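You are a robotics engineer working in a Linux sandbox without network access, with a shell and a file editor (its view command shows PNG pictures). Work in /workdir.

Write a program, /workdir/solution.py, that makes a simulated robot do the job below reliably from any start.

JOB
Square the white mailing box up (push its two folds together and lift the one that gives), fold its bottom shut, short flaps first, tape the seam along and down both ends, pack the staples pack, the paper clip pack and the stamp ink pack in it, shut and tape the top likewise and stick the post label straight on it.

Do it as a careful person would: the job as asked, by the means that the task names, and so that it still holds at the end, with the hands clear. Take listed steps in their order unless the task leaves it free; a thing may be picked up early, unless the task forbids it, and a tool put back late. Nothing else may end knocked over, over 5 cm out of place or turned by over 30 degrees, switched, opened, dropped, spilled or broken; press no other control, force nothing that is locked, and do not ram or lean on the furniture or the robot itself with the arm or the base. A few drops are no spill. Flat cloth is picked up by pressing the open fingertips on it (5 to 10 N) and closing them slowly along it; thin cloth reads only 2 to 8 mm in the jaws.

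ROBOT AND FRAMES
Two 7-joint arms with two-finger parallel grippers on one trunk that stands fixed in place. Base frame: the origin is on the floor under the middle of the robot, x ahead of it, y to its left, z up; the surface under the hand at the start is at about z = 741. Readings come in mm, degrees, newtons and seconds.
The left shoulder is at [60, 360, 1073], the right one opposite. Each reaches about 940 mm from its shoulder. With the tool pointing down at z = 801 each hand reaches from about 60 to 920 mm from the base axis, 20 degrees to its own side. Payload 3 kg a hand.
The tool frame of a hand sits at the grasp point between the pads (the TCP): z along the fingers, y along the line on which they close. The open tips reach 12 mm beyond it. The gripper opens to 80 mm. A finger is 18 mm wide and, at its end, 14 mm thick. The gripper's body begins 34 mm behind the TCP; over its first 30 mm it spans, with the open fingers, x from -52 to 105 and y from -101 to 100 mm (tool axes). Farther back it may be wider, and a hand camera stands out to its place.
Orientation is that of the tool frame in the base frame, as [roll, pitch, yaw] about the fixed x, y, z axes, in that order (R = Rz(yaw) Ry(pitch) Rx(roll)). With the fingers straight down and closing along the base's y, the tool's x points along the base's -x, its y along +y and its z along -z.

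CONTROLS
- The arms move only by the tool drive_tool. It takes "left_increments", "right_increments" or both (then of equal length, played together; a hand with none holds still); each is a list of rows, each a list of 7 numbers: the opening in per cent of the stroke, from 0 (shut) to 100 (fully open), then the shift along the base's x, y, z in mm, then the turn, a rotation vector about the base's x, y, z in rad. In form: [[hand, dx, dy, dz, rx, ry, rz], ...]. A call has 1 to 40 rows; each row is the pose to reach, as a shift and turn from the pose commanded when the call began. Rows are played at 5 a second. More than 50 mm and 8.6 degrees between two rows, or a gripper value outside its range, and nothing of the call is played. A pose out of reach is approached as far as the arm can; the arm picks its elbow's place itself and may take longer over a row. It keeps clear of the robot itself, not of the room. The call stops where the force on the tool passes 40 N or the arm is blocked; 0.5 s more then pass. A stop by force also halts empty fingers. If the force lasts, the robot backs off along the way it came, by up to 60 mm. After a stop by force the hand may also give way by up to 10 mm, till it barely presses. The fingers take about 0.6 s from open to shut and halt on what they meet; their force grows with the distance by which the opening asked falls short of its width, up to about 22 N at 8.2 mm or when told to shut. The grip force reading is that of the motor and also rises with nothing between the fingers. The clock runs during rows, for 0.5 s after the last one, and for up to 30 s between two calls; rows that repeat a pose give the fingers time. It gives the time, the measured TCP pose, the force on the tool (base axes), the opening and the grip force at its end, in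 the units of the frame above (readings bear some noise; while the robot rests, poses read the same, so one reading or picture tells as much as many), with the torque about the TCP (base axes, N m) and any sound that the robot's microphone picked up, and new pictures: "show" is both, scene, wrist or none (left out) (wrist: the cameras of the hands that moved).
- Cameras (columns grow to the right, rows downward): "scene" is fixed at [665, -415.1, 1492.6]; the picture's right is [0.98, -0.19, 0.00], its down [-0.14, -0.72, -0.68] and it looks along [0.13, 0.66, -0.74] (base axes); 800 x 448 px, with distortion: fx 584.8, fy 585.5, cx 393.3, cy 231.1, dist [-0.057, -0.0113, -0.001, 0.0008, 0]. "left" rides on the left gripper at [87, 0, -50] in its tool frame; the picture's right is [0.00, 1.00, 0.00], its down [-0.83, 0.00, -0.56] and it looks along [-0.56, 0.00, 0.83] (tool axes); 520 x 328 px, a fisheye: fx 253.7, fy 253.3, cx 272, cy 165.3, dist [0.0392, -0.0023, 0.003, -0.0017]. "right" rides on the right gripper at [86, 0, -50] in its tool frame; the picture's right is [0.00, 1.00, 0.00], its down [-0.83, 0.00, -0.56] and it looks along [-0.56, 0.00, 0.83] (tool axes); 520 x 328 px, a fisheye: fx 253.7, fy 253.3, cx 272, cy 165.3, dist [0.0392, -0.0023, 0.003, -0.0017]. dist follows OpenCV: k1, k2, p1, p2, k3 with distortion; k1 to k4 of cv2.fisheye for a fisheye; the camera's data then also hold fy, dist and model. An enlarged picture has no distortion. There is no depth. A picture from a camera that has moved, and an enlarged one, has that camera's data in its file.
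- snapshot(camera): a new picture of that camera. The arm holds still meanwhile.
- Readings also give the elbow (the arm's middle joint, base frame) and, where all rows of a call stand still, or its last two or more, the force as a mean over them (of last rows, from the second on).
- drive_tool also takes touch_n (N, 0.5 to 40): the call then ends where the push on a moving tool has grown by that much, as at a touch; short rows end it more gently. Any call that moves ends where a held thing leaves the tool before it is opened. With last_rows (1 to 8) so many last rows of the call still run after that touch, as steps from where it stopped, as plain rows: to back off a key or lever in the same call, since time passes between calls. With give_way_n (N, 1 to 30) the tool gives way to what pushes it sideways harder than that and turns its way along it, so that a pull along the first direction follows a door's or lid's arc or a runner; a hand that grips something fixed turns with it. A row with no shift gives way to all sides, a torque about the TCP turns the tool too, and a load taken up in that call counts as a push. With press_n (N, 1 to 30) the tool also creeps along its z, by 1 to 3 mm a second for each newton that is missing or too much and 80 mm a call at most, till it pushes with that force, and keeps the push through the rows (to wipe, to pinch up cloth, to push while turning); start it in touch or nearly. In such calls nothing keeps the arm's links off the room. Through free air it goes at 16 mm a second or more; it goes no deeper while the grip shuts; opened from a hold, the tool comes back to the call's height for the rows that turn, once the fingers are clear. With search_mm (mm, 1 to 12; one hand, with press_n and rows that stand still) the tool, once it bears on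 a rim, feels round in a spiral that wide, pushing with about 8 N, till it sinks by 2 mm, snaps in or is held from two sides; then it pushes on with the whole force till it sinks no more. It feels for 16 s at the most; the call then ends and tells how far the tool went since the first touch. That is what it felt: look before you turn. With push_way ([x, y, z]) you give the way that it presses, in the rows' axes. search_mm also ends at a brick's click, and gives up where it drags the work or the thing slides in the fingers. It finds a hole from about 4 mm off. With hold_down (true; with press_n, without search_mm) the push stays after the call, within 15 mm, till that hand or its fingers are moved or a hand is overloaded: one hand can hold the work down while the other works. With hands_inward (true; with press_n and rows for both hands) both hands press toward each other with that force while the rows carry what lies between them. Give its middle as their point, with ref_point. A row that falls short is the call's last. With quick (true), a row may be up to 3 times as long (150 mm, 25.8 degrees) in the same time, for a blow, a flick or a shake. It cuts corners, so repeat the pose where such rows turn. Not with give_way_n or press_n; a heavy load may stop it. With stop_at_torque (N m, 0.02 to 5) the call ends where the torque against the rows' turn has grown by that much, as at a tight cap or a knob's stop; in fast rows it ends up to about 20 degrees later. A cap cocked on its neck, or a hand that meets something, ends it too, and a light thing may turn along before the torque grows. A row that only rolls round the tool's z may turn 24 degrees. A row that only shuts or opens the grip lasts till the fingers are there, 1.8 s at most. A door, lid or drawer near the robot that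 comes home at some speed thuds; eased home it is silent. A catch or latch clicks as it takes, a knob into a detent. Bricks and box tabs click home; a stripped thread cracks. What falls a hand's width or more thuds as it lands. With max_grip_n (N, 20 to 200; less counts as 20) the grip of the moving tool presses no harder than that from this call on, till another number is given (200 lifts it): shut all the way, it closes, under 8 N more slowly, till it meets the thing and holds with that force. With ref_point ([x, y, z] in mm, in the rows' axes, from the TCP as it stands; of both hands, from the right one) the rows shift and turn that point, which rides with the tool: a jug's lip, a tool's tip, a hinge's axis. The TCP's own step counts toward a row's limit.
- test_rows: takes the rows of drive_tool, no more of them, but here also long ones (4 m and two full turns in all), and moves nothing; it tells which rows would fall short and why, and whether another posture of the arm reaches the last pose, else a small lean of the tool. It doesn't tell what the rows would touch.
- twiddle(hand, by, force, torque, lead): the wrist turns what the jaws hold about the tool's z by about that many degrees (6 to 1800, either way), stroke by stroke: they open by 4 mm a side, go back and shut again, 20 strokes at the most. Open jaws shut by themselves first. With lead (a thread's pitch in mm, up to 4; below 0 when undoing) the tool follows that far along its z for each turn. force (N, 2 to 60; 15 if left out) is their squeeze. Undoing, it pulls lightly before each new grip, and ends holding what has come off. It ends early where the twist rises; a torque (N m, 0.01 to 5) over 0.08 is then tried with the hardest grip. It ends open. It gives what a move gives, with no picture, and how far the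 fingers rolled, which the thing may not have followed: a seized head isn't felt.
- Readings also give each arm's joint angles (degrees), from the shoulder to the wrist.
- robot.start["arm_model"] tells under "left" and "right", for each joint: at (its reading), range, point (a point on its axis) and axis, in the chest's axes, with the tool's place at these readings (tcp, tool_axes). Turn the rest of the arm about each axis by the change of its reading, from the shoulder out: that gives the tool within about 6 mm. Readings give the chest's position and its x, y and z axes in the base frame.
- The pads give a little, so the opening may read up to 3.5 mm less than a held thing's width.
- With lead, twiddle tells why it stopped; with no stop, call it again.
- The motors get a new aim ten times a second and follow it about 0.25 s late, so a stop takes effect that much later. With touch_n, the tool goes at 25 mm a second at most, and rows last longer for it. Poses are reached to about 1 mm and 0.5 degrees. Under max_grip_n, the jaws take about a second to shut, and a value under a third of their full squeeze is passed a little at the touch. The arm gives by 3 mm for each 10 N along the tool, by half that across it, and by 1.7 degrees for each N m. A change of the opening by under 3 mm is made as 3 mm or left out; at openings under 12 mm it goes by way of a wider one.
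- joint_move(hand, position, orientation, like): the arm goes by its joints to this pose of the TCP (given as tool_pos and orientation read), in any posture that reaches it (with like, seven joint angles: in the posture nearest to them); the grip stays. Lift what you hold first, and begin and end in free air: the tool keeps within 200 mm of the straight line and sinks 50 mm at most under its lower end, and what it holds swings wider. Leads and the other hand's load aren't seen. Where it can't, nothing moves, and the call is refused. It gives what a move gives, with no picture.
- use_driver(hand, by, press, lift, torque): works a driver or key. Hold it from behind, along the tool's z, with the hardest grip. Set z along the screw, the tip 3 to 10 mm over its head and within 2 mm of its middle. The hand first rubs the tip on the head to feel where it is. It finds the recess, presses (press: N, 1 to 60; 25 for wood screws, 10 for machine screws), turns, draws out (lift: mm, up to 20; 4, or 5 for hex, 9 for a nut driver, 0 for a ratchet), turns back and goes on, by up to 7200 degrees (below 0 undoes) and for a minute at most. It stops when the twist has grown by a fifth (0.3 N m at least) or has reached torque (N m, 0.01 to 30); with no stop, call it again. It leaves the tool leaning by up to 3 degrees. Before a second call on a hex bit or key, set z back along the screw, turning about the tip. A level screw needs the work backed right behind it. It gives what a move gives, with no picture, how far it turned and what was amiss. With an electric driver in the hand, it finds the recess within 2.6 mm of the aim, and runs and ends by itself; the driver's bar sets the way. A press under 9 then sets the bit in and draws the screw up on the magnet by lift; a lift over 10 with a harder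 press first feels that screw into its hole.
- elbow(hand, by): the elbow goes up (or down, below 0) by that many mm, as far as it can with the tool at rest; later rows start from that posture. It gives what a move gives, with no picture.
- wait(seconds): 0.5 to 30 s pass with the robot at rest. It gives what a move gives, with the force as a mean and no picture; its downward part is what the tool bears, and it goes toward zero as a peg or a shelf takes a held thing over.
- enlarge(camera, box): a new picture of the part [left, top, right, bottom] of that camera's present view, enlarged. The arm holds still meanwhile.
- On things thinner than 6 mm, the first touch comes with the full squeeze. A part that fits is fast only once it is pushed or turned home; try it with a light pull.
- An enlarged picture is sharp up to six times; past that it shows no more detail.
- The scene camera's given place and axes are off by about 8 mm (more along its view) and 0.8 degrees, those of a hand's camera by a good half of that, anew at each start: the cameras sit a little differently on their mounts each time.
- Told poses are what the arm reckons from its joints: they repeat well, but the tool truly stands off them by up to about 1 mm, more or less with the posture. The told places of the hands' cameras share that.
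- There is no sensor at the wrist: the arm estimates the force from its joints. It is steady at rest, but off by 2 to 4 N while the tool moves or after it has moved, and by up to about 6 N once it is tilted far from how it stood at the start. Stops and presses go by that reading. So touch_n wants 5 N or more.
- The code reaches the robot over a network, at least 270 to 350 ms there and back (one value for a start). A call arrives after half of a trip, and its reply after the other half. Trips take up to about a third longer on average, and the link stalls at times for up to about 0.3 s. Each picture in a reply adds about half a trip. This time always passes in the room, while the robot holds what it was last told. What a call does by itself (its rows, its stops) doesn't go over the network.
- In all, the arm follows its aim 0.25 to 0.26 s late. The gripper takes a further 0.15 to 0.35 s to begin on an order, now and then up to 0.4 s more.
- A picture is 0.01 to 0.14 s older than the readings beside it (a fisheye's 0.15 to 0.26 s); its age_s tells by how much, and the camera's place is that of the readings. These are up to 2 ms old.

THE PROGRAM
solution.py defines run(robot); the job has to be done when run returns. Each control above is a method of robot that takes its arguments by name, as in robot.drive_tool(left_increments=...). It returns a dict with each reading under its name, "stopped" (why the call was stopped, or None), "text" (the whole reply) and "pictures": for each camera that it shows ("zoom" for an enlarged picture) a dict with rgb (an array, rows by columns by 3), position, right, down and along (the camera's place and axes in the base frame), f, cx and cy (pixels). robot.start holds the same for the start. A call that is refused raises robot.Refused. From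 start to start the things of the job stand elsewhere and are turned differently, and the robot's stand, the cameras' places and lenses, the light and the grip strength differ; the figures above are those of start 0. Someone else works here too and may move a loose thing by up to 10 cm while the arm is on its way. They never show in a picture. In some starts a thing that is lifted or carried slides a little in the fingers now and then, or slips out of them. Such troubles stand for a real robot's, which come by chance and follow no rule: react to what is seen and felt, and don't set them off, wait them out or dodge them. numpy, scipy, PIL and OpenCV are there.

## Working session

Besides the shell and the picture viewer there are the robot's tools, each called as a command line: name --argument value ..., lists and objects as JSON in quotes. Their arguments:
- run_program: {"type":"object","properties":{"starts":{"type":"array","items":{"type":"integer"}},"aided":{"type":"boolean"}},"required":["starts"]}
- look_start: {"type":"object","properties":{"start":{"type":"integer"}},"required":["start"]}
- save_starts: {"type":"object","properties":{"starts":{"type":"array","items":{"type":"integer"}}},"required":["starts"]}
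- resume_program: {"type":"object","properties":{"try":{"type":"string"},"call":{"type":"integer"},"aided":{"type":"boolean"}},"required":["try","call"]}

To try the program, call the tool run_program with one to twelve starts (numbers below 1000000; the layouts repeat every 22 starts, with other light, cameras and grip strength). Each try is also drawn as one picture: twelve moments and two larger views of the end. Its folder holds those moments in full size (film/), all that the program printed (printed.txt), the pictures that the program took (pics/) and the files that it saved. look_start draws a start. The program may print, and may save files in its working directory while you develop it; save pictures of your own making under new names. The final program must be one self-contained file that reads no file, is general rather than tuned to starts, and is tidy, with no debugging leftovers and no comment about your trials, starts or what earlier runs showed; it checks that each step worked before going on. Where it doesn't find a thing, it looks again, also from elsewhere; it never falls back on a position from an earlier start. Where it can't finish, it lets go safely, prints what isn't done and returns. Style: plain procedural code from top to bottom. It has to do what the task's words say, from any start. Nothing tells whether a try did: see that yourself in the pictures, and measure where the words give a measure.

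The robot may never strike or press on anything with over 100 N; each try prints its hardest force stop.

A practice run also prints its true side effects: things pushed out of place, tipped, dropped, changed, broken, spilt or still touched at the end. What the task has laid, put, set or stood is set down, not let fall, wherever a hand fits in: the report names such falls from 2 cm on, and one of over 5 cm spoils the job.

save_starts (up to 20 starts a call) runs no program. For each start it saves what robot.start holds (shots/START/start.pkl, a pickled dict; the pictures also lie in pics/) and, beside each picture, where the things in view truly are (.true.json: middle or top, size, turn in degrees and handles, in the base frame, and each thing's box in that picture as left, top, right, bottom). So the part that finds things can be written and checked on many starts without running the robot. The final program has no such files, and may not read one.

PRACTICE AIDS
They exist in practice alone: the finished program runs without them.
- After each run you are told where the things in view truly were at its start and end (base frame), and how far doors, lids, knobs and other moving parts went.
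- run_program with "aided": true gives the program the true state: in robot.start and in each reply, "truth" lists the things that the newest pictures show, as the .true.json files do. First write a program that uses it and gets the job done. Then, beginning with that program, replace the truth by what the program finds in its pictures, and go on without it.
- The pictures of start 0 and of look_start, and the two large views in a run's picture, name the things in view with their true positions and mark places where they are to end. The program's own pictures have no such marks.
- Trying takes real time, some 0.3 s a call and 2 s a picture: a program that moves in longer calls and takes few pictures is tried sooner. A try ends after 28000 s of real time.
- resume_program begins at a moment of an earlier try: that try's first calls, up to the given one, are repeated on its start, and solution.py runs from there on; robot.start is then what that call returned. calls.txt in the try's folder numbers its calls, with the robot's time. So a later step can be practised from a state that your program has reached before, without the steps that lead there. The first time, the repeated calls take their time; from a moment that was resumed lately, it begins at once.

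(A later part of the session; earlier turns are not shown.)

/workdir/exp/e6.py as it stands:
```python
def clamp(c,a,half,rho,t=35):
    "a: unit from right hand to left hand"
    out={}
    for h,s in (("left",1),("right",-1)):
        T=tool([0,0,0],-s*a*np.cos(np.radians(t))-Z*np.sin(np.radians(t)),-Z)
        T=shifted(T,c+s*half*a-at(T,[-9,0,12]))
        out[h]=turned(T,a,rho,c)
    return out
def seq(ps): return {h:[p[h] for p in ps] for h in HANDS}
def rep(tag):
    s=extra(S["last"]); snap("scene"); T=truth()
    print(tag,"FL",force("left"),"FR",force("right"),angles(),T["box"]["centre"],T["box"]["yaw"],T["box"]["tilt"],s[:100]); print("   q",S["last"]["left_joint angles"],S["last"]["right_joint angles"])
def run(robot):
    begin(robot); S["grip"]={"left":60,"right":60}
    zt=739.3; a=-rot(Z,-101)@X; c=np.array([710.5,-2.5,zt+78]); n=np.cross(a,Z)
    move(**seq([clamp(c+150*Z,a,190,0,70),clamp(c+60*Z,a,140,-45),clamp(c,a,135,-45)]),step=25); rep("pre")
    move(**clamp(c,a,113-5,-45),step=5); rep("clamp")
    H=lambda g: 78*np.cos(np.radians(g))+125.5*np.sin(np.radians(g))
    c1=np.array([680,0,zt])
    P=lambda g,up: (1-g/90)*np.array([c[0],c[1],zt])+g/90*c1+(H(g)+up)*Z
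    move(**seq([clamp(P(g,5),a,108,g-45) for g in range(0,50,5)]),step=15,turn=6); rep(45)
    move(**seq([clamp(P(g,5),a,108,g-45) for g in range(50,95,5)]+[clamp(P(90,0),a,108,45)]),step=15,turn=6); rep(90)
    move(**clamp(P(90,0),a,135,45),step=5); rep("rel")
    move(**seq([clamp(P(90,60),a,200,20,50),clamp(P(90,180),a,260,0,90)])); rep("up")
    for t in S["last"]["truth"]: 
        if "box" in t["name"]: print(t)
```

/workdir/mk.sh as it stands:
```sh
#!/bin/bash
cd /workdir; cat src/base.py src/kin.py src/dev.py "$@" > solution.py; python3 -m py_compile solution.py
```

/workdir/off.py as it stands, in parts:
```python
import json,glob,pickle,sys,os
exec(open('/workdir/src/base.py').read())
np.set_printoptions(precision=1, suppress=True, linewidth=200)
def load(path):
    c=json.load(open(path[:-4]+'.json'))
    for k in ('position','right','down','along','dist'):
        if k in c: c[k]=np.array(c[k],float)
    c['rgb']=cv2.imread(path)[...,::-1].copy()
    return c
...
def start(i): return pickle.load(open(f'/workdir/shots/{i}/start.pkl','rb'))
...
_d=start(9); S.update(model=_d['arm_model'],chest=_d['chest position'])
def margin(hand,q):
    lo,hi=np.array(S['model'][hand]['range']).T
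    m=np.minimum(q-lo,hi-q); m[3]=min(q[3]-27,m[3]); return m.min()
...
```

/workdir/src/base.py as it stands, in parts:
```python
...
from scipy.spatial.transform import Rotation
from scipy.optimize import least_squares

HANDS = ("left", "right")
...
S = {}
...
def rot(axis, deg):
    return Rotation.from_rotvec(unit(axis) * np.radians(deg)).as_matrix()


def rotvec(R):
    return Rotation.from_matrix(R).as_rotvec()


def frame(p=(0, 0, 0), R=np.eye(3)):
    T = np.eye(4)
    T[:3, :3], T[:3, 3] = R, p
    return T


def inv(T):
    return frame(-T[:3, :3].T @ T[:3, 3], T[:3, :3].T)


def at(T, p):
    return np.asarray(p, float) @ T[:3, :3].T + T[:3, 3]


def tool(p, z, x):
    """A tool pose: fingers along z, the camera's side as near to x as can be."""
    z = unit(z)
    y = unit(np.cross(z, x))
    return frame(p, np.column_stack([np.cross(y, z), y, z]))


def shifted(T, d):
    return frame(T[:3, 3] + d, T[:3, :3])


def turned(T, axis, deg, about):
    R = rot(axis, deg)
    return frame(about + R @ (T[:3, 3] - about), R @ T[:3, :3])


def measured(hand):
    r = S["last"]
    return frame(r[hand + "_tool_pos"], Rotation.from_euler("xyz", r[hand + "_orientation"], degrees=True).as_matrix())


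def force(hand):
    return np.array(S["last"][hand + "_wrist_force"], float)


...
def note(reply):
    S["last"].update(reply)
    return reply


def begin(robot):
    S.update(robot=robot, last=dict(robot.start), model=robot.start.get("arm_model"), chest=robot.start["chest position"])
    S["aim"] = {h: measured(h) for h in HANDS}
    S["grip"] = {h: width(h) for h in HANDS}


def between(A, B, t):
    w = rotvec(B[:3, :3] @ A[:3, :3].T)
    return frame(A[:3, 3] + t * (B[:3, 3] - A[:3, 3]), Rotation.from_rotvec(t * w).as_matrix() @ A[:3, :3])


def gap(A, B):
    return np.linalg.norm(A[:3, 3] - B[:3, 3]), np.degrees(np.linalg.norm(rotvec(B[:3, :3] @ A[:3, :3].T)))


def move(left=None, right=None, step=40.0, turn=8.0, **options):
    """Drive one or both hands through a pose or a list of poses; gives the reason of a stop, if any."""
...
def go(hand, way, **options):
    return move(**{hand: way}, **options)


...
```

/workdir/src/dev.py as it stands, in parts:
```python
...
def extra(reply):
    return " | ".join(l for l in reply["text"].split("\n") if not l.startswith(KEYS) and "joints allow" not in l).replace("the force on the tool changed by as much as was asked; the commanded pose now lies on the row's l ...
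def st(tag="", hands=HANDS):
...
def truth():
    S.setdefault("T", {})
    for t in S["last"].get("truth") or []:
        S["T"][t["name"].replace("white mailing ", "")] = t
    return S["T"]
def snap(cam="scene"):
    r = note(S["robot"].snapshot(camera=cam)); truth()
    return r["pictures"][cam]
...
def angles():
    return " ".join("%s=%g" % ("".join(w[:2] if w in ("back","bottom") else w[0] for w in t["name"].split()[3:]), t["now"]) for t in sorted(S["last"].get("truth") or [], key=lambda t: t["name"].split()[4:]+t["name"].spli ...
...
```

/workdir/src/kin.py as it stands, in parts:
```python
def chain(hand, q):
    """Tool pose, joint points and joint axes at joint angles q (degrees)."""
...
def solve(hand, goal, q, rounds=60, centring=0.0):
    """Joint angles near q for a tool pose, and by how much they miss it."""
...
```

View /workdir/v/a.png

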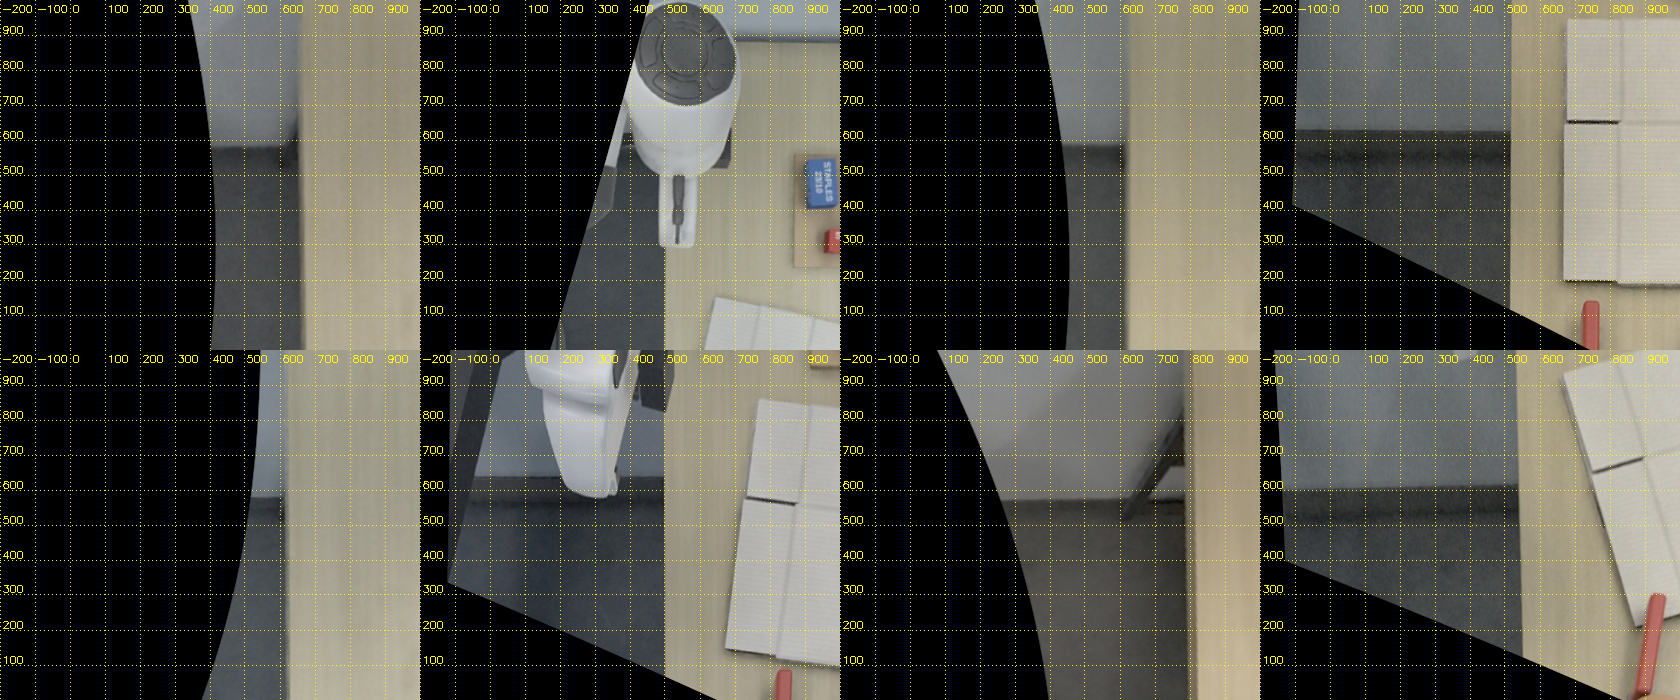

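```bash
cd /workdir
cat >> src/dev.py <<'E'
LOG=[]
def logged(robot):
    f=robot.drive_tool
    class P:
        def __getattr__(s,k): return getattr(robot,k)
        def drive_tool(s,**k):
            q0={h:S["last"][h+"_joint angles"] for h in HANDS}; A={h:S["aim"][h].copy() for h in HANDS}
            r=f(**k); LOG.append((q0,A,k,{h:r[h+"_joint angles"] for h in HANDS},r["stopped"],extra(r))); pickle.dump(LOG,open("log.pkl","wb"))
            return r
    return P()
MODEL=None
E
python3 - <<'E'
import pickle
d=pickle.load(open('/workdir/shots/9/start.pkl','rb'))
s=open('/workdir/src/dev.py').read().replace("MODEL=None","MODEL="+repr(d['arm_model'])+"""
_begin=begin
def begin(robot):
    _begin(logged(robot)); S["model"]=S["model"] or MODEL
""")
open('/workdir/src/dev.py','w').write(s)
print(len(repr(d['arm_model'])))
E
python3 - <<'E'
s=open('/workdir/exp/e6.py').read()
s=s.replace('''    move(**seq([clamp(c+150*Z,a,190,0,70),clamp(c+60*Z,a,140,-45),clamp(c,a,135,-45)]),step=25); rep("pre")''','''    def eb():
        print("elbow",S["last"]["left_elbow"],end=" "); note(robot.elbow(hand="left",by=200)); print(S["last"]["left_elbow"],S["last"]["left_joint angles"],extra(S["last"])[:150])
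    for p in [clamp(c+150*Z,a,190,0,70),clamp(c+100*Z,a,165,-22,52),clamp(c+60*Z,a,140,-45),clamp(c,a,135,-45)]:
        move(**p,step=25); eb()
    rep("pre")''').replace('''    for t in S["last"]["truth"]: 
        if "box" in t["name"]: print(t)
''','')
open('/workdir/exp/e6.py','w').write(s)
E
./mk.sh exp/e6.py
```

```text
1418
```

resume_program --try "018_start9" --call 24 --aided true

```text
start 9: the program crashed; ended at 73 s after 9 calls; force stops 0; side effects: ct ink is still touched; picture: runs/020_start9/film.png
truly, at the start (base frame, mm): white mailing box middle [712.0, 3.0, 740.0], turned -101.0 degrees; staples pack middle [779.0, 320.0, 764.0], turned -85.0 degrees; white mailing box inside top [669.0, 11.0, 817.0], turned -101.0 degrees; paper clip pack middle [869.0, 321.0, 762.0], turned -95.0 degrees; stamp ink pack middle [826.0, 226.0, 765.0], turned -1.0 degrees; post label middle [850.0, -333.0, 814.0], turned -92.0 degrees; white mailing box back bottom flap middle [597.0, -127.0, 750.0], turned to 0.0 degrees (shut 90.0, open 0.0); white mailing box back wall middle [684.0, -144.0, 750.0], turned to 178.0 degrees (shut 90.0, open 0.0); red tape gun middle [636.0, -424.0, 768.0], turned -84.0 degrees; white mailing box back top flap middle [771.0, -161.0, 750.0], turned to 0.0 degrees (shut 90.0, open 0.0); white mailing box left bottom flap middle [636.0, 54.0, 747.0], turned to 0.0 degrees (shut 90.0, open 0.0); white mailing box front bottom flap middle [625.0, 20.0, 740.0], turned to 0.0 degrees (shut 90.0, open 0.0); label feeder middle [883.0, -334.0, 776.0], turned -92.0 degrees; white mailing box left wall middle [719.0, 37.0, 747.0], turned to 2.0 degrees (shut 90.0, open 0.0); order board middle [825.0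, 281.0, 743.0], turned -89.0 degrees
truly, at the end (base frame, mm): white mailing box middle [711.0, 0.0, 740.0], turned -101.0 degrees; staples pack middle [779.0, 320.0, 764.0], turned -85.0 degrees; paper clip pack middle [869.0, 321.0, 762.0], turned -95.0 degrees; stamp ink pack middle [828.0, 225.0, 764.0], turned -1.0 degrees; post label middle [850.0, -333.0, 814.0], turned -92.0 degrees; white mailing box right wall middle [689.0, -112.0, 817.0], turned to 87.7 degrees (shut 90.0, open 0.0); white mailing box left wall middle [731.0, 108.0, 817.0], turned to 87.7 degrees (shut 90.0, open 0.0); white mailing box left top flap middle [815.0, 92.0, 817.0], turned to 0.0 degrees (shut 90.0, open 0.0); white mailing box right top flap middle [772.0, -128.0, 817.0], turned to -0.0 degrees (shut 90.0, open 0.0); white mailing box right bottom flap middle [606.0, -96.0, 817.0], turned to -0.0 degrees (shut 90.0, open 0.0); white mailing box left bottom flap middle [648.0, 124.0, 817.0], turned to 0.0 degrees (shut 90.0, open 0.0); white mailing box back wall middle [710.0, -5.0, 894.0], turned to 92.3 degrees (shut 90.0, open 0.0); order board middle [825.0, 281.0, 743.0], turned -89.0 degrees; white mailing box front top flap middle [798.0, -16.0, 740.0], turned to 0.0 degrees (shut 90.0, open 0.0); white mailing box back top flap middle [797.0, -22.0, 894.0], turned to 0.0 degrees (shut 90.0, open 0.0); white mailing box back bottom flap middle [622.0, 12.0, 894.0], turned to 0.0 degrees (shut 90.0, open 0.0)
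truly, parts that move: white mailing box back bottom flap turns from 90 (shut) to 0 (open) degrees: 0 at the start, 0 to 0 on the way, 0 at the end; white mailing box back wall turns from 90 (shut) to 0 (open) degrees: 178 at the start, 92.3 to 178 on the way, 92.3 at the end; white mailing box back top flap turns from 90 (shut) to 0 (open) degrees: 0 at the start, 0 to 0 on the way, 0 at the end; white mailing box left bottom flap turns from 90 (shut) to 0 (open) degrees: 0 at the start, 0 to 0 on the way, 0 at the end; white mailing box front bottom flap turns from 90 (shut) to 0 (open) degrees: 0 at the start, 0 to 0 on the way, 0 at the end; white mailing box left wall turns from 90 (shut) to 0 (open) degrees: 2 at the start, 2 to 87.7 on the way, 87.7 at the end; white mailing box right wall turns from 90 (shut) to 0 (open) degrees: 87.7 at the start, 87.7 to 87.7 on the way, 87.7 at the end; white mailing box right top flap turns from 90 (shut) to 0 (open) degrees: -0 at the start, -0 to -0 on the way, -0 at the end
elbow [314.0, 385.0, 1276.8] [309.8, 363.0, 1282.9] [-7.4, 36.0, 20.9, 84.6, 9.1, 62.1, -95.5] left hand out of reach, approached as far as the arm can: row 1
elbow [311.0, 411.9, 1275.1] [302.1, 343.1, 1291.1] [0.6, 33.6, 10.1, 99.7, 54.5, 42.6, -140.8] left hand out of reach, approached as far as the arm can: row 1
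elbow [333.9, 386.0, 1249.2] [331.1, 359.0, 1255.0] [-3.7, 41.9, 13.0, 98.6, 83.3, 51.8, -184.9] left hand out of reach, approached as far as the arm can: row 1
elbow [352.0, 358.0, 1220.2] [352.0, 358.0, 1220.2] [-3.3, 49.0, 13.4, 95.2, 84.9, 49.8, -189.8] left hand out of reach, approached as far as the arm can: row 1
Traceback (most recent call last):
  File "solution.py", line 252, in run
    rep("pre")
    ~~~^^^^^^^
  File "solution.py", line 244, in rep
    print(tag,"FL",force("left"),"FR",force("right"),angles(),T["box"]["centre"],T["box"]["yaw"],T["box"]["tilt"],s[:100]); print("   q",S["last"]["left_joint angles"],S["last"]["right_joint angles"])
                                                              ~^^^^^^^
KeyError: 'box'
```

```bash
cd /workdir && cat > ikfit.py <<'E'
exec(open('off.py').read())
def data(runs):
    for r in runs:
        for q0,A,k,q1,stop,txt in pickle.load(open(glob.glob('runs/%03d_*/**/log.pkl'%r,recursive=True)[0],'rb')):
            if stop or 'out of reach' in txt: continue
            for h in HANDS:
                if h+'_increments' in k:
                    P=[frame(A[h][:3,3]+w[1:4],Rotation.from_rotvec(w[4:]).as_matrix()@A[h][:3,:3]) for w in k[h+'_increments']]
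                    yield h,np.array(q0[h]),P,np.array(q1[h])
if __name__=='__main__':
  for h,q0,P,q1 in data(map(int,sys.argv[1:])):
    q=q0
    for T in P: q,m=solve(h,T,q)
    print(h[0],len(P),q0,'->',q1,'pinv err',q-q1,'elbow',chain(h,q1)[1][3],chain(h,q)[1][3])
E
python3 ikfit.py 20
```

```text
l 12 [-19.2  40.4  25.3  81.   -7.   63.1 -96.9] -> [-15.6  38.4  31.8  84.8   1.1  61.7 -91.1] pinv err [-0.2 -0.2  0.3  0.5 -0.1 -0.5  0.1] elbow [ 313.8  385.5 1277. ] [ 313.   385.8 1278. ]
r 12 [16.2 33.8  9.3 90.6 -6.2 56.  38.4] -> [-23.2  20.8  36.6 113.6   9.4  41.8 -75. ] pinv err [ 1.9 -0.4 -2.1 -0.2  1.2  0.6 -0.6] elbow [ 239.6 -383.4 1344.8] [ 239.2 -379.7 1345.3]
l 4 [ -7.4  36.   20.9  84.6   9.1  62.1 -95.5] -> [ -23.1   39.6   38.2  102.1   32.1   33.1 -129.3] pinv err [ 0.1 -0.3 -0.2  0.2  0.6  0.  -0.3] elbow [ 311.4  411.5 1275. ] [ 310.7  411.  1276.1]
r 4 [-23.1  20.9  36.5 113.6   9.4  41.8 -74.7] -> [ -40.8   37.4   58.9  126.7   26.     0.7 -109.2] pinv err [ 0.4 -0.6 -0.2 -0.1  2.   0.6 -1.5] elbow [ 277.3 -454.1 1298.1] [ 276.  -451.1 1300.5]
l 4 [   0.6   33.6   10.1   99.7   54.5   42.6 -140.8] -> [ -12.2   43.7   23.4   98.8   77.5   46.7 -184.3] pinv err [ 0.1 -0.1 -0.2  0.2  0.5  0.1 -0.2] elbow [ 334.   385.5 1249. ] [ 333.6  385.  1249.7]
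r 4 [ -40.7   37.4   58.8  126.6   25.9    0.9 -109. ] -> [ -52.3   76.6   68.7  127.2   -0.2  -18.3 -134. ] pinv err [-0.4  0.8  0.8  0.   2.4 -0.1 -2.8] elbow [ 313.2 -561.8 1117. ] [ 312.5 -563.4 1113.5]
l 3 [  -3.7   41.9   13.    98.6   83.3   51.8 -184.9] -> [  -3.3   49.    13.4   95.2   84.9   50.  -189.8] pinv err [-0.   0.2 -0.2 -0.   0.3  0.8 -0.2] elbow [ 351.9  357.5 1219.6] [ 352.6  358.1 1218.3]
r 3 [ -52.4   76.8   68.7  127.1   -0.2  -18.2 -134. ] -> [ -50.2   85.2   64.5  122.6   -5.8  -19.  -136.3] pinv err [-0.2  0.3  0.4  0.2  1.3 -0.1 -1.6] elbow [ 320.9 -556.6 1064. ] [ 320.2 -557.4 1063.1]
```

```bash
cd /workdir
cat > exp/e6.py <<'E'
def clamp(c,a,half,rho,t=25):
    "a: unit from right hand to left hand"
    out={}
    for h,s in (("left",1),("right",-1)):
        T=tool([0,0,0],-s*a*np.cos(np.radians(t))-Z*np.sin(np.radians(t)),Z-s*a)
        T=shifted(T,c+s*half*a-at(T,[9,0,12]))
        out[h]=turned(T,a,rho,c)
    return out
def seq(ps): return {h:[p[h] for p in ps] for h in HANDS}
def rep(tag):
    s=extra(S["last"]); snap("scene"); T=truth(); b=T.get("box",{})
    print(tag,"FL",force("left"),"FR",force("right"),angles(),b.get("centre"),b.get("yaw"),b.get("tilt"),s[:100]); print("   q",S["last"]["left_joint angles"],S["last"]["right_joint angles"],S["last"]["left_elbow"])
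def eb(): note(S["robot"].elbow(hand="left",by=200))
def run(robot):
    begin(robot); S["grip"]={"left":60,"right":60}
    zt=739.3; a=-rot(Z,-101)@X; c=np.array([710.5,-2.5,zt+95]); n=np.cross(a,Z)
    go("left",turned(S["aim"]["left"],Z,-90,S["aim"]["left"][:3,3]))
    for p in [clamp(c+150*Z,a,220,0,70),clamp(c+100*Z,a,185,-22,47),clamp(c+60*Z,a,140,-45),clamp(c,a,135,-45)]:
        move(**p,step=25); eb()
    rep("pre")
    move(**clamp(c,a,113-5,-45),step=5); rep("clamp")
    H=lambda g: 95*np.cos(np.radians(g))+125.5*np.sin(np.radians(g))
    c1=np.array([690,0,zt])
    P=lambda g,up: (1-g/90)*np.array([c[0],c[1],zt])+g/90*c1+(H(g)+up)*Z
    move(**seq([clamp(P(g,5),a,108,g-45) for g in range(0,50,5)]),step=15,turn=6); rep(45)
    move(**seq([clamp(P(g,5),a,108,g-45) for g in range(50,95,5)]+[clamp(P(90,0),a,108,45)]),step=15,turn=6); rep(90)
    move(**clamp(P(90,0),a,135,45),step=5); rep("rel")
    move(**seq([clamp(P(90,60),a,200,20,50),clamp(P(90,180),a,260,0,90)])); rep("up")
E
./mk.sh exp/e6.py
```

```text
(no output)
```

resume_program --try "018_start9" --call 24 --aided true

```text
start 9: the program ran to its end; ended at 87 s after 20 calls; force stops 0; side effects: none; picture: runs/021_start9/film.png
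truly, at the start (base frame, mm): white mailing box middle [712.0, 3.0, 740.0], turned -101.0 degrees; staples pack middle [779.0, 320.0, 764.0], turned -85.0 degrees; white mailing box inside top [669.0, 11.0, 817.0], turned -101.0 degrees; paper clip pack middle [869.0, 321.0, 762.0], turned -95.0 degrees; stamp ink pack middle [826.0, 226.0, 765.0], turned -1.0 degrees; post label middle [850.0, -333.0, 814.0], turned -92.0 degrees; white mailing box back bottom flap middle [597.0, -127.0, 750.0], turned to 0.0 degrees (shut 90.0, open 0.0); white mailing box back wall middle [684.0, -144.0, 750.0], turned to 178.0 degrees (shut 90.0, open 0.0); red tape gun middle [636.0, -424.0, 768.0], turned -84.0 degrees; white mailing box back top flap middle [771.0, -161.0, 750.0], turned to 0.0 degrees (shut 90.0, open 0.0); white mailing box left bottom flap middle [636.0, 54.0, 747.0], turned to 0.0 degrees (shut 90.0, open 0.0); white mailing box front bottom flap middle [625.0, 20.0, 740.0], turned to 0.0 degrees (shut 90.0, open 0.0); label feeder middle [883.0, -334.0, 776.0], turned -92.0 degrees; white mailing box left wall middle [719.0, 37.0, 747.0], turned to 2.0 degrees (shut 90.0, open 0.0); order board middle [825.0, 281.0, 743.0], turned -89.0 degrees
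truly, at the end (base frame, mm): staples pack middle [779.0, 320.0, 764.0], turned -85.0 degrees; paper clip pack middle [869.0, 321.0, 762.0], turned -95.0 degrees; stamp ink pack middle [826.0, 226.0, 765.0], turned -1.0 degrees; post label middle [850.0, -333.0, 814.0], turned -92.0 degrees; white mailing box right wall middle [689.0, -112.0, 817.0], turned to 87.7 degrees (shut 90.0, open 0.0); white mailing box back wall middle [710.0, -5.0, 894.0], turned to 92.3 degrees (shut 90.0, open 0.0); white mailing box right bottom flap middle [606.0, -96.0, 817.0], turned to -0.0 degrees (shut 90.0, open 0.0); white mailing box right top flap middle [772.0, -128.0, 817.0], turned to -0.0 degrees (shut 90.0, open 0.0); white mailing box left wall middle [731.0, 108.0, 817.0], turned to 87.7 degrees (shut 90.0, open 0.0); white mailing box back bottom flap middle [622.0, 12.0, 894.0], turned to 0.0 degrees (shut 90.0, open 0.0); white mailing box back top flap middle [797.0, -22.0, 894.0], turned to 0.0 degrees (shut 90.0, open 0.0); white mailing box left top flap middle [815.0, 92.0, 817.0], turned to 0.0 degrees (shut 90.0, open 0.0); white mailing box left bottom flap middle [648.0, 124.0, 817.0], turned to 0.0 degrees (shut 90.0, open 0.0); order board middle [825.0, 281.0, 743.0], turned -89.0 degrees; white mailing box front bottom flap middle [623.0, 17.0, 740.0], turned to 0.0 degrees (shut 90.0, open 0.0); label feeder middle [883.0, -334.0, 776.0], turned -92.0 degrees
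truly, parts that move: white mailing box back bottom flap turns from 90 (shut) to 0 (open) degrees: 0 at the start, 0 to 0 on the way, 0 at the end; white mailing box back wall turns from 90 (shut) to 0 (open) degrees: 178 at the start, 92.3 to 178 on the way, 92.3 at the end; white mailing box back top flap turns from 90 (shut) to 0 (open) degrees: 0 at the start, 0 to 0 on the way, 0 at the end; white mailing box left bottom flap turns from 90 (shut) to 0 (open) degrees: 0 at the start, 0 to 0 on the way, 0 at the end; white mailing box front bottom flap turns from 90 (shut) to 0 (open) degrees: 0 at the start, 0 to 0 on the way, 0 at the end; white mailing box left wall turns from 90 (shut) to 0 (open) degrees: 2 at the start, 2 to 87.7 on the way, 87.7 at the end; white mailing box right wall turns from 90 (shut) to 0 (open) degrees: 87.7 at the start, 87.7 to 87.7 on the way, 87.7 at the end; white mailing box right top flap turns from 90 (shut) to 0 (open) degrees: -0 at the start, -0 to -0 on the way, -0 at the end
pre FL [0.  1.9 0.5] FR [0.  1.2 0.6] babof=0 fbof=0 lbof=0 rbof=-0 batf=0 ltf=0 rtf=-0 baw=92.3 lw=87.7 rw=87.7 None None None left hand out of reach, approached as far as the arm can: row 1 | hardest press of base, trunk or ar
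   q [-34.5, 53.7, 61.9, 82.7, -40.8, 68.4, -208.2] [10.2, 24.4, 7.0, 103.4, 13.1, 50.1, 61.6] [329.8, 456.9, 1228.9]
clamp FL [0.2 1.4 0.3] FR [0.  1.3 1.2] babof=0 fbof=0 lbof=0 rbof=-0 batf=0 ltf=0 rtf=-0 baw=92.3 lw=87.7 rw=87.7 None None None the left forearm leant on something, up to 19 N | hardest press of base, trunk or arm so far: 31 N |
   q [-36.0, 54.6, 63.7, 84.5, -42.7, 66.5, -208.6] [9.9, 24.6, 7.4, 104.0, 14.4, 48.8, 61.0] [329.0, 464.0, 1226.2]
45 FL [0.9 1.7 0.2] FR [0.7 1.3 0.7] babof=0 fbof=0 lbof=0 rbof=-0 batf=0 ltf=0 rtf=-0 baw=92.3 lw=87.7 rw=87.7 None None None the left forearm leant on something, up to 34 N | hardest press of base, trunk or arm so far: 31 N |
   q [-34.9, 54.8, 63.9, 84.3, -43.1, 66.2, -207.7] [9.8, 24.6, 7.5, 104.0, 14.7, 48.5, 60.7] [330.8, 458.8, 1225.1]
90 FL [ 1.1  1.4 -0.2] FR [0.4 0.5 0.2] babof=0 fbof=0 lbof=0 rbof=-0 batf=0 ltf=0 rtf=-0 baw=92.3 lw=87.7 rw=87.7 None None None the left forearm leant on something, up to 54 N | hardest press of base, trunk or arm so far: 31 N |
   q [-35.0, 57.0, 66.2, 84.7, -44.5, 65.4, -207.8] [8.9, 24.9, 8.3, 104.2, 17.6, 48.3, 60.5] [335.0, 461.1, 1217.1]
rel FL [ 1.4  1.  -0.2] FR [0.  0.1 1.4] babof=0 fbof=0 lbof=0 rbof=-0 batf=0 ltf=0 rtf=-0 baw=92.3 lw=87.7 rw=87.7 None None None the left forearm leant on something, up to 21 N | hardest press of base, trunk or arm so far: 31 N |
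   q [-36.4, 60.4, 68.9, 84.2, -44.5, 66.5, -208.7] [8.0, 26.2, 8.6, 102.7, 20.3, 51.2, 62.5] [339.0, 470.1, 1202.9]
up FL [ 1.8  1.2 -0.9] FR [0.6 0.4 0.4] babof=0 fbof=0 lbof=0 rbof=-0 batf=0 ltf=0 rtf=-0 baw=92.3 lw=87.7 rw=87.7 None None None the left forearm leant on something, up to 21 N | hardest press of base, trunk or arm so far: 31 N |
   q [-36.4, 60.6, 69.2, 84.2, -44.8, 66.6, -208.8] [8.0, 26.0, 8.6, 102.9, 20.6, 51.1, 62.4] [339.0, 470.1, 1202.9]
```

```bash
cd /workdir && cp src/kin.py exp/kin_old.py && cat > src/kin.py <<'E'


def chain(hand, Q):
    """Tool poses, joint points and joint axes for rows of joint angles (degrees)."""
    m = S["model"][hand]
    Q = np.radians(np.atleast_2d(Q) - m["at"])
    R, t = np.tile(np.eye(3), (len(Q), 1, 1)), np.tile(np.array(S["chest"], float), (len(Q), 1))
    points, axes = [], []
    for p, a, angle in zip(np.array(m["point"], float), map(unit, m["axis"]), Q.T[:, :, None, None]):
        points.append(R @ p + t)
        axes.append(R @ a)
        K = np.cross(np.eye(3), a)
        R = R @ (np.eye(3) + np.sin(angle) * K + (1 - np.cos(angle)) * (K @ K))
        t = points[-1] - R @ p
    T = np.tile(np.eye(4), (len(Q), 1, 1))
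    T[:, :3, :3], T[:, :3, 3] = R, t
    return T @ tool(m["tcp"], m["tool_axes"][2], m["tool_axes"][0]), np.stack(points, 1), np.stack(axes, 1)


def solve(hand, goal, Q, rounds=4):
    """Joint angles for a tool pose, by least steps from each row of Q, and by how much they miss it."""
    low, high = np.array(S["model"][hand]["range"]).T
    Q = np.atleast_2d(Q).astype(float)
    for i in range(rounds + 1):
        T, points, axes = chain(hand, Q)
        miss = np.hstack([(goal[:3, 3] - T[:, :3, 3]) / 300, rotvec(goal[:3, :3] @ T[:, :3, :3].transpose(0, 2, 1))])
        size = np.linalg.norm(miss, axis=1)
        if i == rounds:
            return Q, size * 300
        Jt = np.concatenate([np.cross(axes, T[:, None, :3, 3] - points) / 300, axes], 2)
        step = Jt @ np.linalg.solve(Jt.transpose(0, 2, 1) @ Jt + 0.003 * np.eye(6), miss[..., None])
        Q = np.clip(Q + np.degrees(step[..., 0]) * np.minimum(1, 0.4 / (size + 1e-9))[:, None], low, high)


HAND_BALLS = np.array([(0, y, z, r) for y in (-80, -40, 0, 40, 80) for z, r in ((-56, 22), (-88, 27))]
                      + [(-38, 0, -62, 19), (93, 0, -65, 22), (55, 0, -85, 15), (0, 0, -135, 48), (0, 0, -195, 50),
                         (0, 0, -250, 50)], float)


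def balls(hand, Q):
    """The arm, its hand and the hand's load as balls: their middles for each row of Q, and their radii."""
    T, points, axes = chain(hand, Q)
    half = S["grip"][hand] / 2
    own = np.vstack([HAND_BALLS, [(0, s * (half + y), z, r) for s in (-1, 1) for y, z, r in ((7, 2, 10), (12, -22, 14))],
                     *S["load"].get(hand, [])])
    elbow, wrist, along = points[:, 3], points[:, 5], axes[:, 4]
    along = along * np.sign(np.sum(along * (wrist - elbow), 1, keepdims=True))
    arm = [elbow + 52 * axes[:, 3], elbow - 52 * axes[:, 3], points[:, 2], (points[:, 1] + points[:, 2]) / 2,
           wrist - 300 * along, wrist - 200 * along, wrist - 100 * along, wrist + 35 * axes[:, 5], wrist - 35 * axes[:, 5]]
    middles = np.concatenate([np.stack(arm, 1), own[:, :3] @ T[:, :3, :3].transpose(0, 2, 1) + T[:, None, :3, 3]], 1)
    return middles, np.r_[np.full(len(arm), 60.0), own[:, 3]]


def clearance(hand, Q, arm_only=False):
    """For each row of Q, the least distance to the things of the room and to the other arm."""
    P, r = balls(hand, Q)
    if arm_only:
        P, r = P[:, :9], r[:9]
    least = np.full(len(P), 1e3)
    for T, half in S["solids"].values():
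        d = np.abs(at(inv(T), P)) - half
        least = np.minimum(least, (np.linalg.norm(np.maximum(d, 0), axis=2) + np.minimum(d.max(2), 0) - r).min(1))
    if not arm_only:
        other = HANDS[hand == "left"]
        P2, r2 = balls(other, joints(other))
        d = cdist(P.reshape(-1, 3), P2[0]) - r2
        least = np.minimum(least, (d.min(1).reshape(len(P), -1) - r).min(1) - 10)
    return least


def joints(hand):
    return np.array(S["last"][hand + "_joint angles"], float)


def posture(hand, way, near=None):
    """The joint angles at the first pose from which the arm follows the way with most room, and that room."""
    low, high = np.array(S["model"][hand]["range"]).T
    near = joints(hand) if near is None else near
    seeds = low + (high - low) * np.random.default_rng(0).uniform([.25, .4, .2, .3, .1, .2, .1], [.75, .9, .8, .8, .9, .8, .9], (90, 7))
    first = Q = solve(hand, way[0], np.vstack([near, seeds]), 40)[0]
    room = np.full(len(Q), 1e3)
    for A, B in zip(way[:1] + way, way):
        d, a = gap(A, B)
        n = int(max(d / 40, a / 8)) + 1
        for k in range(n):
            Q, miss = solve(hand, between(A, B, (k + 1) / n), Q)
            room = np.minimum.reduce([room, np.minimum(Q - low, high - Q).min(1), Q[:, 3] - 27,
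                                      np.where(miss > 1, -miss, 1e3), (clearance(hand, Q, True) - 10) / 2.5])
    best = np.argmax(np.minimum(room, 15 + 0.3 * (np.minimum(room, 35) - 15)) - 0.02 * np.linalg.norm(first - near, axis=1))
    return first[best], room[best]


def route(hand, goal):
    """Joint angles to pass on a clear way to the goal."""
    low, high = np.array(S["model"][hand]["range"]).T
    here = joints(hand)
    rng = np.random.default_rng(1)
    t = np.linspace(0, 1, 16)[:, None]

    def worth(vias):
        stops = np.concatenate([np.tile(here, (len(vias), 1, 1)), vias, np.tile(goal, (len(vias), 1, 1))], 1)
        Q = stops[:, :-1, None] + t * np.diff(stops, axis=1)[:, :, None]
        free = clearance(hand, Q.reshape(-1, 7)).reshape(len(vias), -1)
        length = np.linalg.norm(np.diff(stops, axis=1), axis=2).sum(1)
        return -np.mean(np.maximum(50 - free, 0)**2, 1) - 20 * np.maximum(25 - free.min(1), 0) - 0.3 * length, free.min(1)

    vias = here + np.array([[1 / 3], [2 / 3]]) * (goal - here)
    if worth(vias[None])[1][0] > min(35, clearance(hand, [here, goal]).min() - 1):
        return [goal]
    for spread in (35, 25, 15, 8):
        tries = np.clip(vias + rng.normal(0, spread, (60, 2, 7)) * np.linspace(0, 1, 60)[:, None, None], low + 8, high - 8)
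        score, free = worth(tries)
        vias = tries[np.argmax(score)]
    if free[np.argmax(score)] < min(10, clearance(hand, [here, goal]).min() - 2):
        raise Trouble("no clear way for the %s arm" % hand)
    return [*vias, goal]


def travel(hand, way):
    """Bring the hand through free air to the first pose of a way, in a posture that suits the rest of it."""
    way = [way] if isinstance(way, np.ndarray) else list(way)
    goal, room = posture(hand, way)
    print("travel", hand, goal, "room %.0f" % room)  # DEV
    if room < -3:
        raise Trouble("the %s arm cannot reach its work" % hand)
    for stop in route(hand, goal):
        here = joints(hand)
        n = int(np.abs(stop - here)[:6].max() / 50) + 1
        for q in np.linspace(here, stop, n + 1)[1:]:
            T = chain(hand, q)[0][0]
            note(S["robot"].joint_move(hand=hand, position=T[:3, 3].tolist(), like=q.tolist(),
                                       orientation=Rotation.from_matrix(T[:3, :3]).as_euler("xyz", degrees=True).tolist()))
            S["aim"][hand] = T
            print("   jm", joints(hand) - q, "t%.0f" % S["last"]["clock"], extra(S["last"])[:150])  # DEV
    go(hand, way[0])
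E
python3 - <<'E'
s=open('/workdir/src/base.py').read()
s=s.replace("from scipy.optimize","from scipy.spatial.distance import cdist\nfrom scipy.optimize").replace('''S = {}
''','''S = {}


class Trouble(Exception):
    """A step that cannot be done."""
''').replace('''    S["aim"] = {h: measured(h) for h in HANDS}
''','''    S.update(solids={}, load={})
    S["aim"] = {h: measured(h) for h in HANDS}
''')
open('/workdir/src/base.py','w').write(s)
import pickle
rooms=pickle.load(open('/workdir/rooms.pkl','rb'))
s=open('/workdir/src/dev.py').read()
s=s.replace('''and "joints allow" not in l)''','''and "joints allow" not in l and "so far" not in l)''')
s+='''
ROOMS=%r
def solid(name,T,lo,hi):
    lo,hi=np.array(lo,float),np.array(hi,float); S["solids"][name]=(T@frame((lo+hi)/2),(hi-lo)/2)
def devroom(i):
    Rm=S["room"]=np.array(ROOMS[i])
    solid("table",Rm,[530,-640,-40],[1300,555,0]); solid("wall",Rm,[-900,555,-800],[1500,900,1500]); solid("leaflet",Rm,[955,-210,0],[1150,210,260])
    solid("packs",Rm,[760,165,0],[930,355,44])
'''%([r.round(4).tolist() for r in rooms],)
open('/workdir/src/dev.py','w').write(s)
s=open('/workdir/off.py').read()
s=s[:s.index('def margin')]+'''
_dv=open('/workdir/src/dev.py').read(); exec(_dv[_dv.index('ROOMS='):])
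S.update(solids={},load={},grip={'left':60,'right':60},last=dict(_d))
'''
open('/workdir/off.py','w').write(s)
E
cat > t.py <<'E'
exec(open('off.py').read())
import time
devroom(9)
print(clearance('left',[[-32.5, 47.0, 49.8, 102.8, 21.8, 29.5, -131.6],[-33.8, 50.8, 52.2, 103.4, 22.5, 26.2, -136.3],[-34.5, 53.7, 61.9, 82.7, -40.8, 68.4, -208.2],[-36.0, 54.6, 63.7, 84.5, -42.7, 66.5, -208.6],[-36.4, 60.6, 69.2, 84.2, -44.8, 66.6, -208.8]],True))
T,p,a=chain('left',joints('left')); print(T[0],measured('left'),p[0],a[0].round(2).tolist())
for i in range(22):
    devroom(i); print(i,clearance('left',start(i)['left_joint angles'],True),end='; ')
t=time.time(); print(posture('left',[tool([650,100,900],-Y,Z),tool([650,100,800],-Y,X)]),time.time()-t)
E
python3 t.py
```

```text
[ 15.    7.7   3.2  -4.  -15.7]
[[  -1.    -0.    -0.   540.4]
 [  -0.     1.    -0.   263.3]
 [   0.    -0.    -1.  1083.6]
 [   0.     0.     0.     1. ]] [[  -1.    -0.     0.   540.2]
 [  -0.     1.    -0.   263.6]
 [  -0.    -0.    -1.  1084.3]
 [   0.     0.     0.     1. ]] [[  60.2  359.9 1072.9]
 [  60.2  359.9 1072.9]
 [   3.4  365.2 1383.7]
 [  83.   349.5 1398.5]
 [ 454.1  279.3 1290.7]
 [ 454.1  279.3 1290.7]
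 [ 540.6  263.3 1183.6]] [[0.0, 0.0, -1.0], [0.09, 1.0, 0.0], [0.18, -0.02, -0.98], [0.19, 0.98, 0.02], [-0.87, 0.16, 0.47], [0.18, 0.98, -0.0], [0.0, 0.0, 1.0]]
0 [185.3]; 1 [88.5]; 2 [88.2]; 3 [101.7]; 4 [106.3]; 5 [152.2]; 6 [98.2]; 7 [149.3]; 8 [44.]; 9 [103.7]; 10 [258.9]; 11 [46.1]; 12 [89.2]; 13 [102.3]; 14 [100.2]; 15 [108.2]; 16 [99.2]; 17 [38.]; 18 [128.2]; 19 [65.4]; 20 [123.1]; 21 [33.4]; (array([ -3.9,  42. ,  11. , 106.3,  89.7,  81.6,  32. ]), np.float64(2.5797683429114784)) 0.11439871788024902
```

```bash
cd /workdir && sed -i 's/\[-900,555,-800\]/[-900,540,-800]/' src/dev.py
cat > exp/c.py <<'E'
def clamp(c,a,half,rho,t=25):
    "a: unit from right hand to left hand"
    out={}
    for h,s in (("left",1),("right",-1)):
        T=tool([0,0,0],-s*a*np.cos(np.radians(t))-Z*np.sin(np.radians(t)),Z-s*a)
        T=shifted(T,c+s*half*a-at(T,[9,0,12]))
        out[h]=turned(T,a,rho,c)
    return out
def seq(ps): return {h:[p[h] for p in ps] for h in HANDS}
def rep(tag,cam="scene"):
    s=extra(S["last"]); S["T"]={}; snap(cam); T=truth(); b=T.get("box",{})
    print(tag,"FL",force("left"),"FR",force("right"),angles(),b.get("centre"),b.get("yaw"),b.get("tilt"),s[:140])
def dev9():
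    devroom(9); solid("gun",frame([636,-424,739],rot(Z,-84)),[-154,-63,0],[154,63,58]); solid("feeder",frame([883,-334,739]),[-85,-60,0],[60,60,76])
E
cat > exp/e6.py <<'E'
def run(robot):
    begin(robot); dev9(); S["grip"]={"left":60,"right":60}
    zt=739.3; a=-rot(Z,-101)@X; c=np.array([710.5,-2.5,zt+95]); n=np.cross(a,Z)
    solid("box",frame([710.5,-2.5,zt],rot(Z,-101)),[-113,-126,0],[113,126,156])
    H=lambda g: 95*np.cos(np.radians(g))+125.5*np.sin(np.radians(g))
    c1=np.array([680,0,zt])
    P=lambda g,up: (1-g/90)*np.array([c[0],c[1],zt])+g/90*c1+(H(g)+up)*Z
    pre=[clamp(c+40*Z,a,170,-45),clamp(c,a,135,-45)]
    roll=[clamp(P(g,5),a,108,g-45) for g in range(0,95,5)]+[clamp(P(90,0),a,108,45)]
    post=[clamp(P(90,0),a,135,45),clamp(P(90,40),a,170,45)]
    for h in HANDS[::-1]: travel(h,seq(pre+roll+post)[h])
    move(**pre[1],step=20); rep("pre")
    move(**clamp(c,a,113-5,-45),step=5); rep("clamp")
    move(**seq(roll[:10]),step=15,turn=6); rep(45)
    move(**seq(roll[10:]),step=15,turn=6); rep(90)
    move(**post[0],step=5); move(**post[1]); rep("rel")
E
./mk.sh exp/c.py exp/e6.py
```

```text
(no output)
```

resume_program --try "018_start9" --call 24 --aided true

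```text
start 9: the program ran to its end; ended at 96 s after 21 calls; force stops 0; side effects: none; picture: runs/022_start9/film.png
truly, at the start (base frame, mm): white mailing box middle [712.0, 3.0, 740.0], turned -101.0 degrees; staples pack middle [779.0, 320.0, 764.0], turned -85.0 degrees; white mailing box inside top [669.0, 11.0, 817.0], turned -101.0 degrees; paper clip pack middle [869.0, 321.0, 762.0], turned -95.0 degrees; stamp ink pack middle [826.0, 226.0, 765.0], turned -1.0 degrees; post label middle [850.0, -333.0, 814.0], turned -92.0 degrees; white mailing box back bottom flap middle [597.0, -127.0, 750.0], turned to 0.0 degrees (shut 90.0, open 0.0); white mailing box back wall middle [684.0, -144.0, 750.0], turned to 178.0 degrees (shut 90.0, open 0.0); red tape gun middle [636.0, -424.0, 768.0], turned -84.0 degrees; white mailing box back top flap middle [771.0, -161.0, 750.0], turned to 0.0 degrees (shut 90.0, open 0.0); white mailing box left bottom flap middle [636.0, 54.0, 747.0], turned to 0.0 degrees (shut 90.0, open 0.0); white mailing box front bottom flap middle [625.0, 20.0, 740.0], turned to 0.0 degrees (shut 90.0, open 0.0); label feeder middle [883.0, -334.0, 776.0], turned -92.0 degrees; white mailing box left wall middle [719.0, 37.0, 747.0], turned to 2.0 degrees (shut 90.0, open 0.0); order board middle [825.0, 281.0, 743.0], turned -89.0 degrees
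truly, at the end (base frame, mm): white mailing box middle [677.0, 27.0, 740.0], turned -112.0 degrees; staples pack middle [779.0, 320.0, 764.0], turned -85.0 degrees; paper clip pack middle [869.0, 321.0, 762.0], turned -95.0 degrees; stamp ink pack middle [826.0, 226.0, 765.0], turned -1.0 degrees; post label middle [850.0, -333.0, 814.0], turned -92.0 degrees; white mailing box left wall middle [713.0, 117.0, 816.0], turned to 78.3 degrees (shut 90.0, open 0.0); white mailing box left bottom flap middle [634.0, 148.0, 816.0], turned to 0.0 degrees (shut 90.0, open 0.0); white mailing box right top flap middle [709.0, -122.0, 815.0], turned to 0.0 degrees (shut 90.0, open 0.0); white mailing box right wall middle [630.0, -91.0, 816.0], turned to 78.3 degrees (shut 90.0, open 0.0); white mailing box left top flap middle [792.0, 85.0, 816.0], turned to 0.0 degrees (shut 90.0, open 0.0); white mailing box right bottom flap middle [551.0, -59.0, 815.0], turned to -0.0 degrees (shut 90.0, open 0.0); white mailing box back top flap middle [748.0, -34.0, 890.0], turned to 1.5 degrees (shut 90.0, open 0.0); white mailing box back wall middle [666.0, -1.0, 891.0], turned to 101.7 degrees (shut 90.0, open 0.0); white mailing box back bottom flap middle [583.0, 32.0, 891.0], turned to 0.0 degrees (shut 90.0, open 0.0); order board middle [825.0, 281.0, 743.0], turned -89.0 degrees; white mailing box front bottom flap middle [595.0, 60.0, 741.0], turned to 1.2 degrees (shut 90.0, open 0.0)
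truly, parts that move: white mailing box back bottom flap turns from 90 (shut) to 0 (open) degrees: 0 at the start, 0 to 0 on the way, 0 at the end; white mailing box back wall turns from 90 (shut) to 0 (open) degrees: 178 at the start, 91.3 to 178 on the way, 101.7 at the end; white mailing box back top flap turns from 90 (shut) to 0 (open) degrees: 0 at the start, 0 to 2.5 on the way, 1.5 at the end; white mailing box left bottom flap turns from 90 (shut) to 0 (open) degrees: 0 at the start, 0 to 0 on the way, 0 at the end; white mailing box front bottom flap turns from 90 (shut) to 0 (open) degrees: 0 at the start, 0 to 1.2 on the way, 1.2 at the end; white mailing box left wall turns from 90 (shut) to 0 (open) degrees: 2 at the start, 2 to 88.7 on the way, 78.3 at the end; white mailing box right wall turns from 90 (shut) to 0 (open) degrees: 87.7 at the start, 67.6 to 88.7 on the way, 78.3 at the end; white mailing box right top flap turns from 90 (shut) to 0 (open) degrees: -0 at the start, -0 to -0 on the way, 0 at the end
travel right [ 21.5  32.5 -17.5 119.6 116.6  65.2 -16.1] room 34
   jm [ 0.1  0.2 -0.1 -0.4  0.1  0.6  0. ] t61 
   jm [-0.8 -0.1  1.   0.  -0.7 -0.2  0.3] t62 
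   jm [-2.   0.   2.1 -0.2 -0.5 -0.   0. ] t65 
   jm [-2.2 -0.2  2.3 -0.  -0.3 -1.  -0.6] t66 
travel left [ 19.4  50.2 -23.9  91.2  98.1  83.5  -3.8] room 26
   jm [-0.2  0.2  0.1 -0.3 -0.1  0.2  0. ] t71 
   jm [-1.1  0.3  1.5 -0.2 -0.8 -0.3  0.5] t74 
   jm [-1.7 -0.   2.3 -0.1 -1.5 -0.9  0.3] t76 
   jm [-0.1  0.   0.2 -0.1 -0.1 -0.1  0.1] t78 
pre FL [ 1.4 -0.1  0.2] FR [1.  1.2 1.8] babof=0 fbof=0 lbof=0 rbof=-0 batf=0 ltf=0 rtf=-0 baw=92.3 lw=87.7 rw=87.7 None None None 
clamp FL [ 2.9 10.5  1. ] FR [-2.  -8.9  2.4] babof=0 fbof=0 lbof=0 rbof=-0 batf=0 ltf=0 rtf=-0 baw=91.3 lw=88.7 rw=88.7 None None None 
45 FL [ 3.4 10.5 -0.8] FR [-1.1 -8.   2.1] babof=0 fbof=0 lbof=0 rbof=-0 batf=0 ltf=0 rtf=-0 baw=92.7 lw=87.3 rw=87.3 None None None 
90 FL [2.5 5.2 6. ] FR [-0.4 -3.1  3.9] babof=0 fbof=1.2 lbof=0 rbof=-0 batf=2.5 ftf=1 ltf=0 rtf=0 baw=112.4 lw=67.7 rw=67.7 None None None 
rel FL [ 0.4  0.9 -0.2] FR [0.8 1.9 3.3] babof=0 fbof=1.2 lbof=0 rbof=-0 batf=1.5 ftf=1 ltf=0 rtf=0 baw=101.7 lw=78.3 rw=78.3 None None None
```

```bash
cd /workdir && python3 tile.py -c 3 -w 600 scene
```

```text
/workdir/runs/022_start9 6
```

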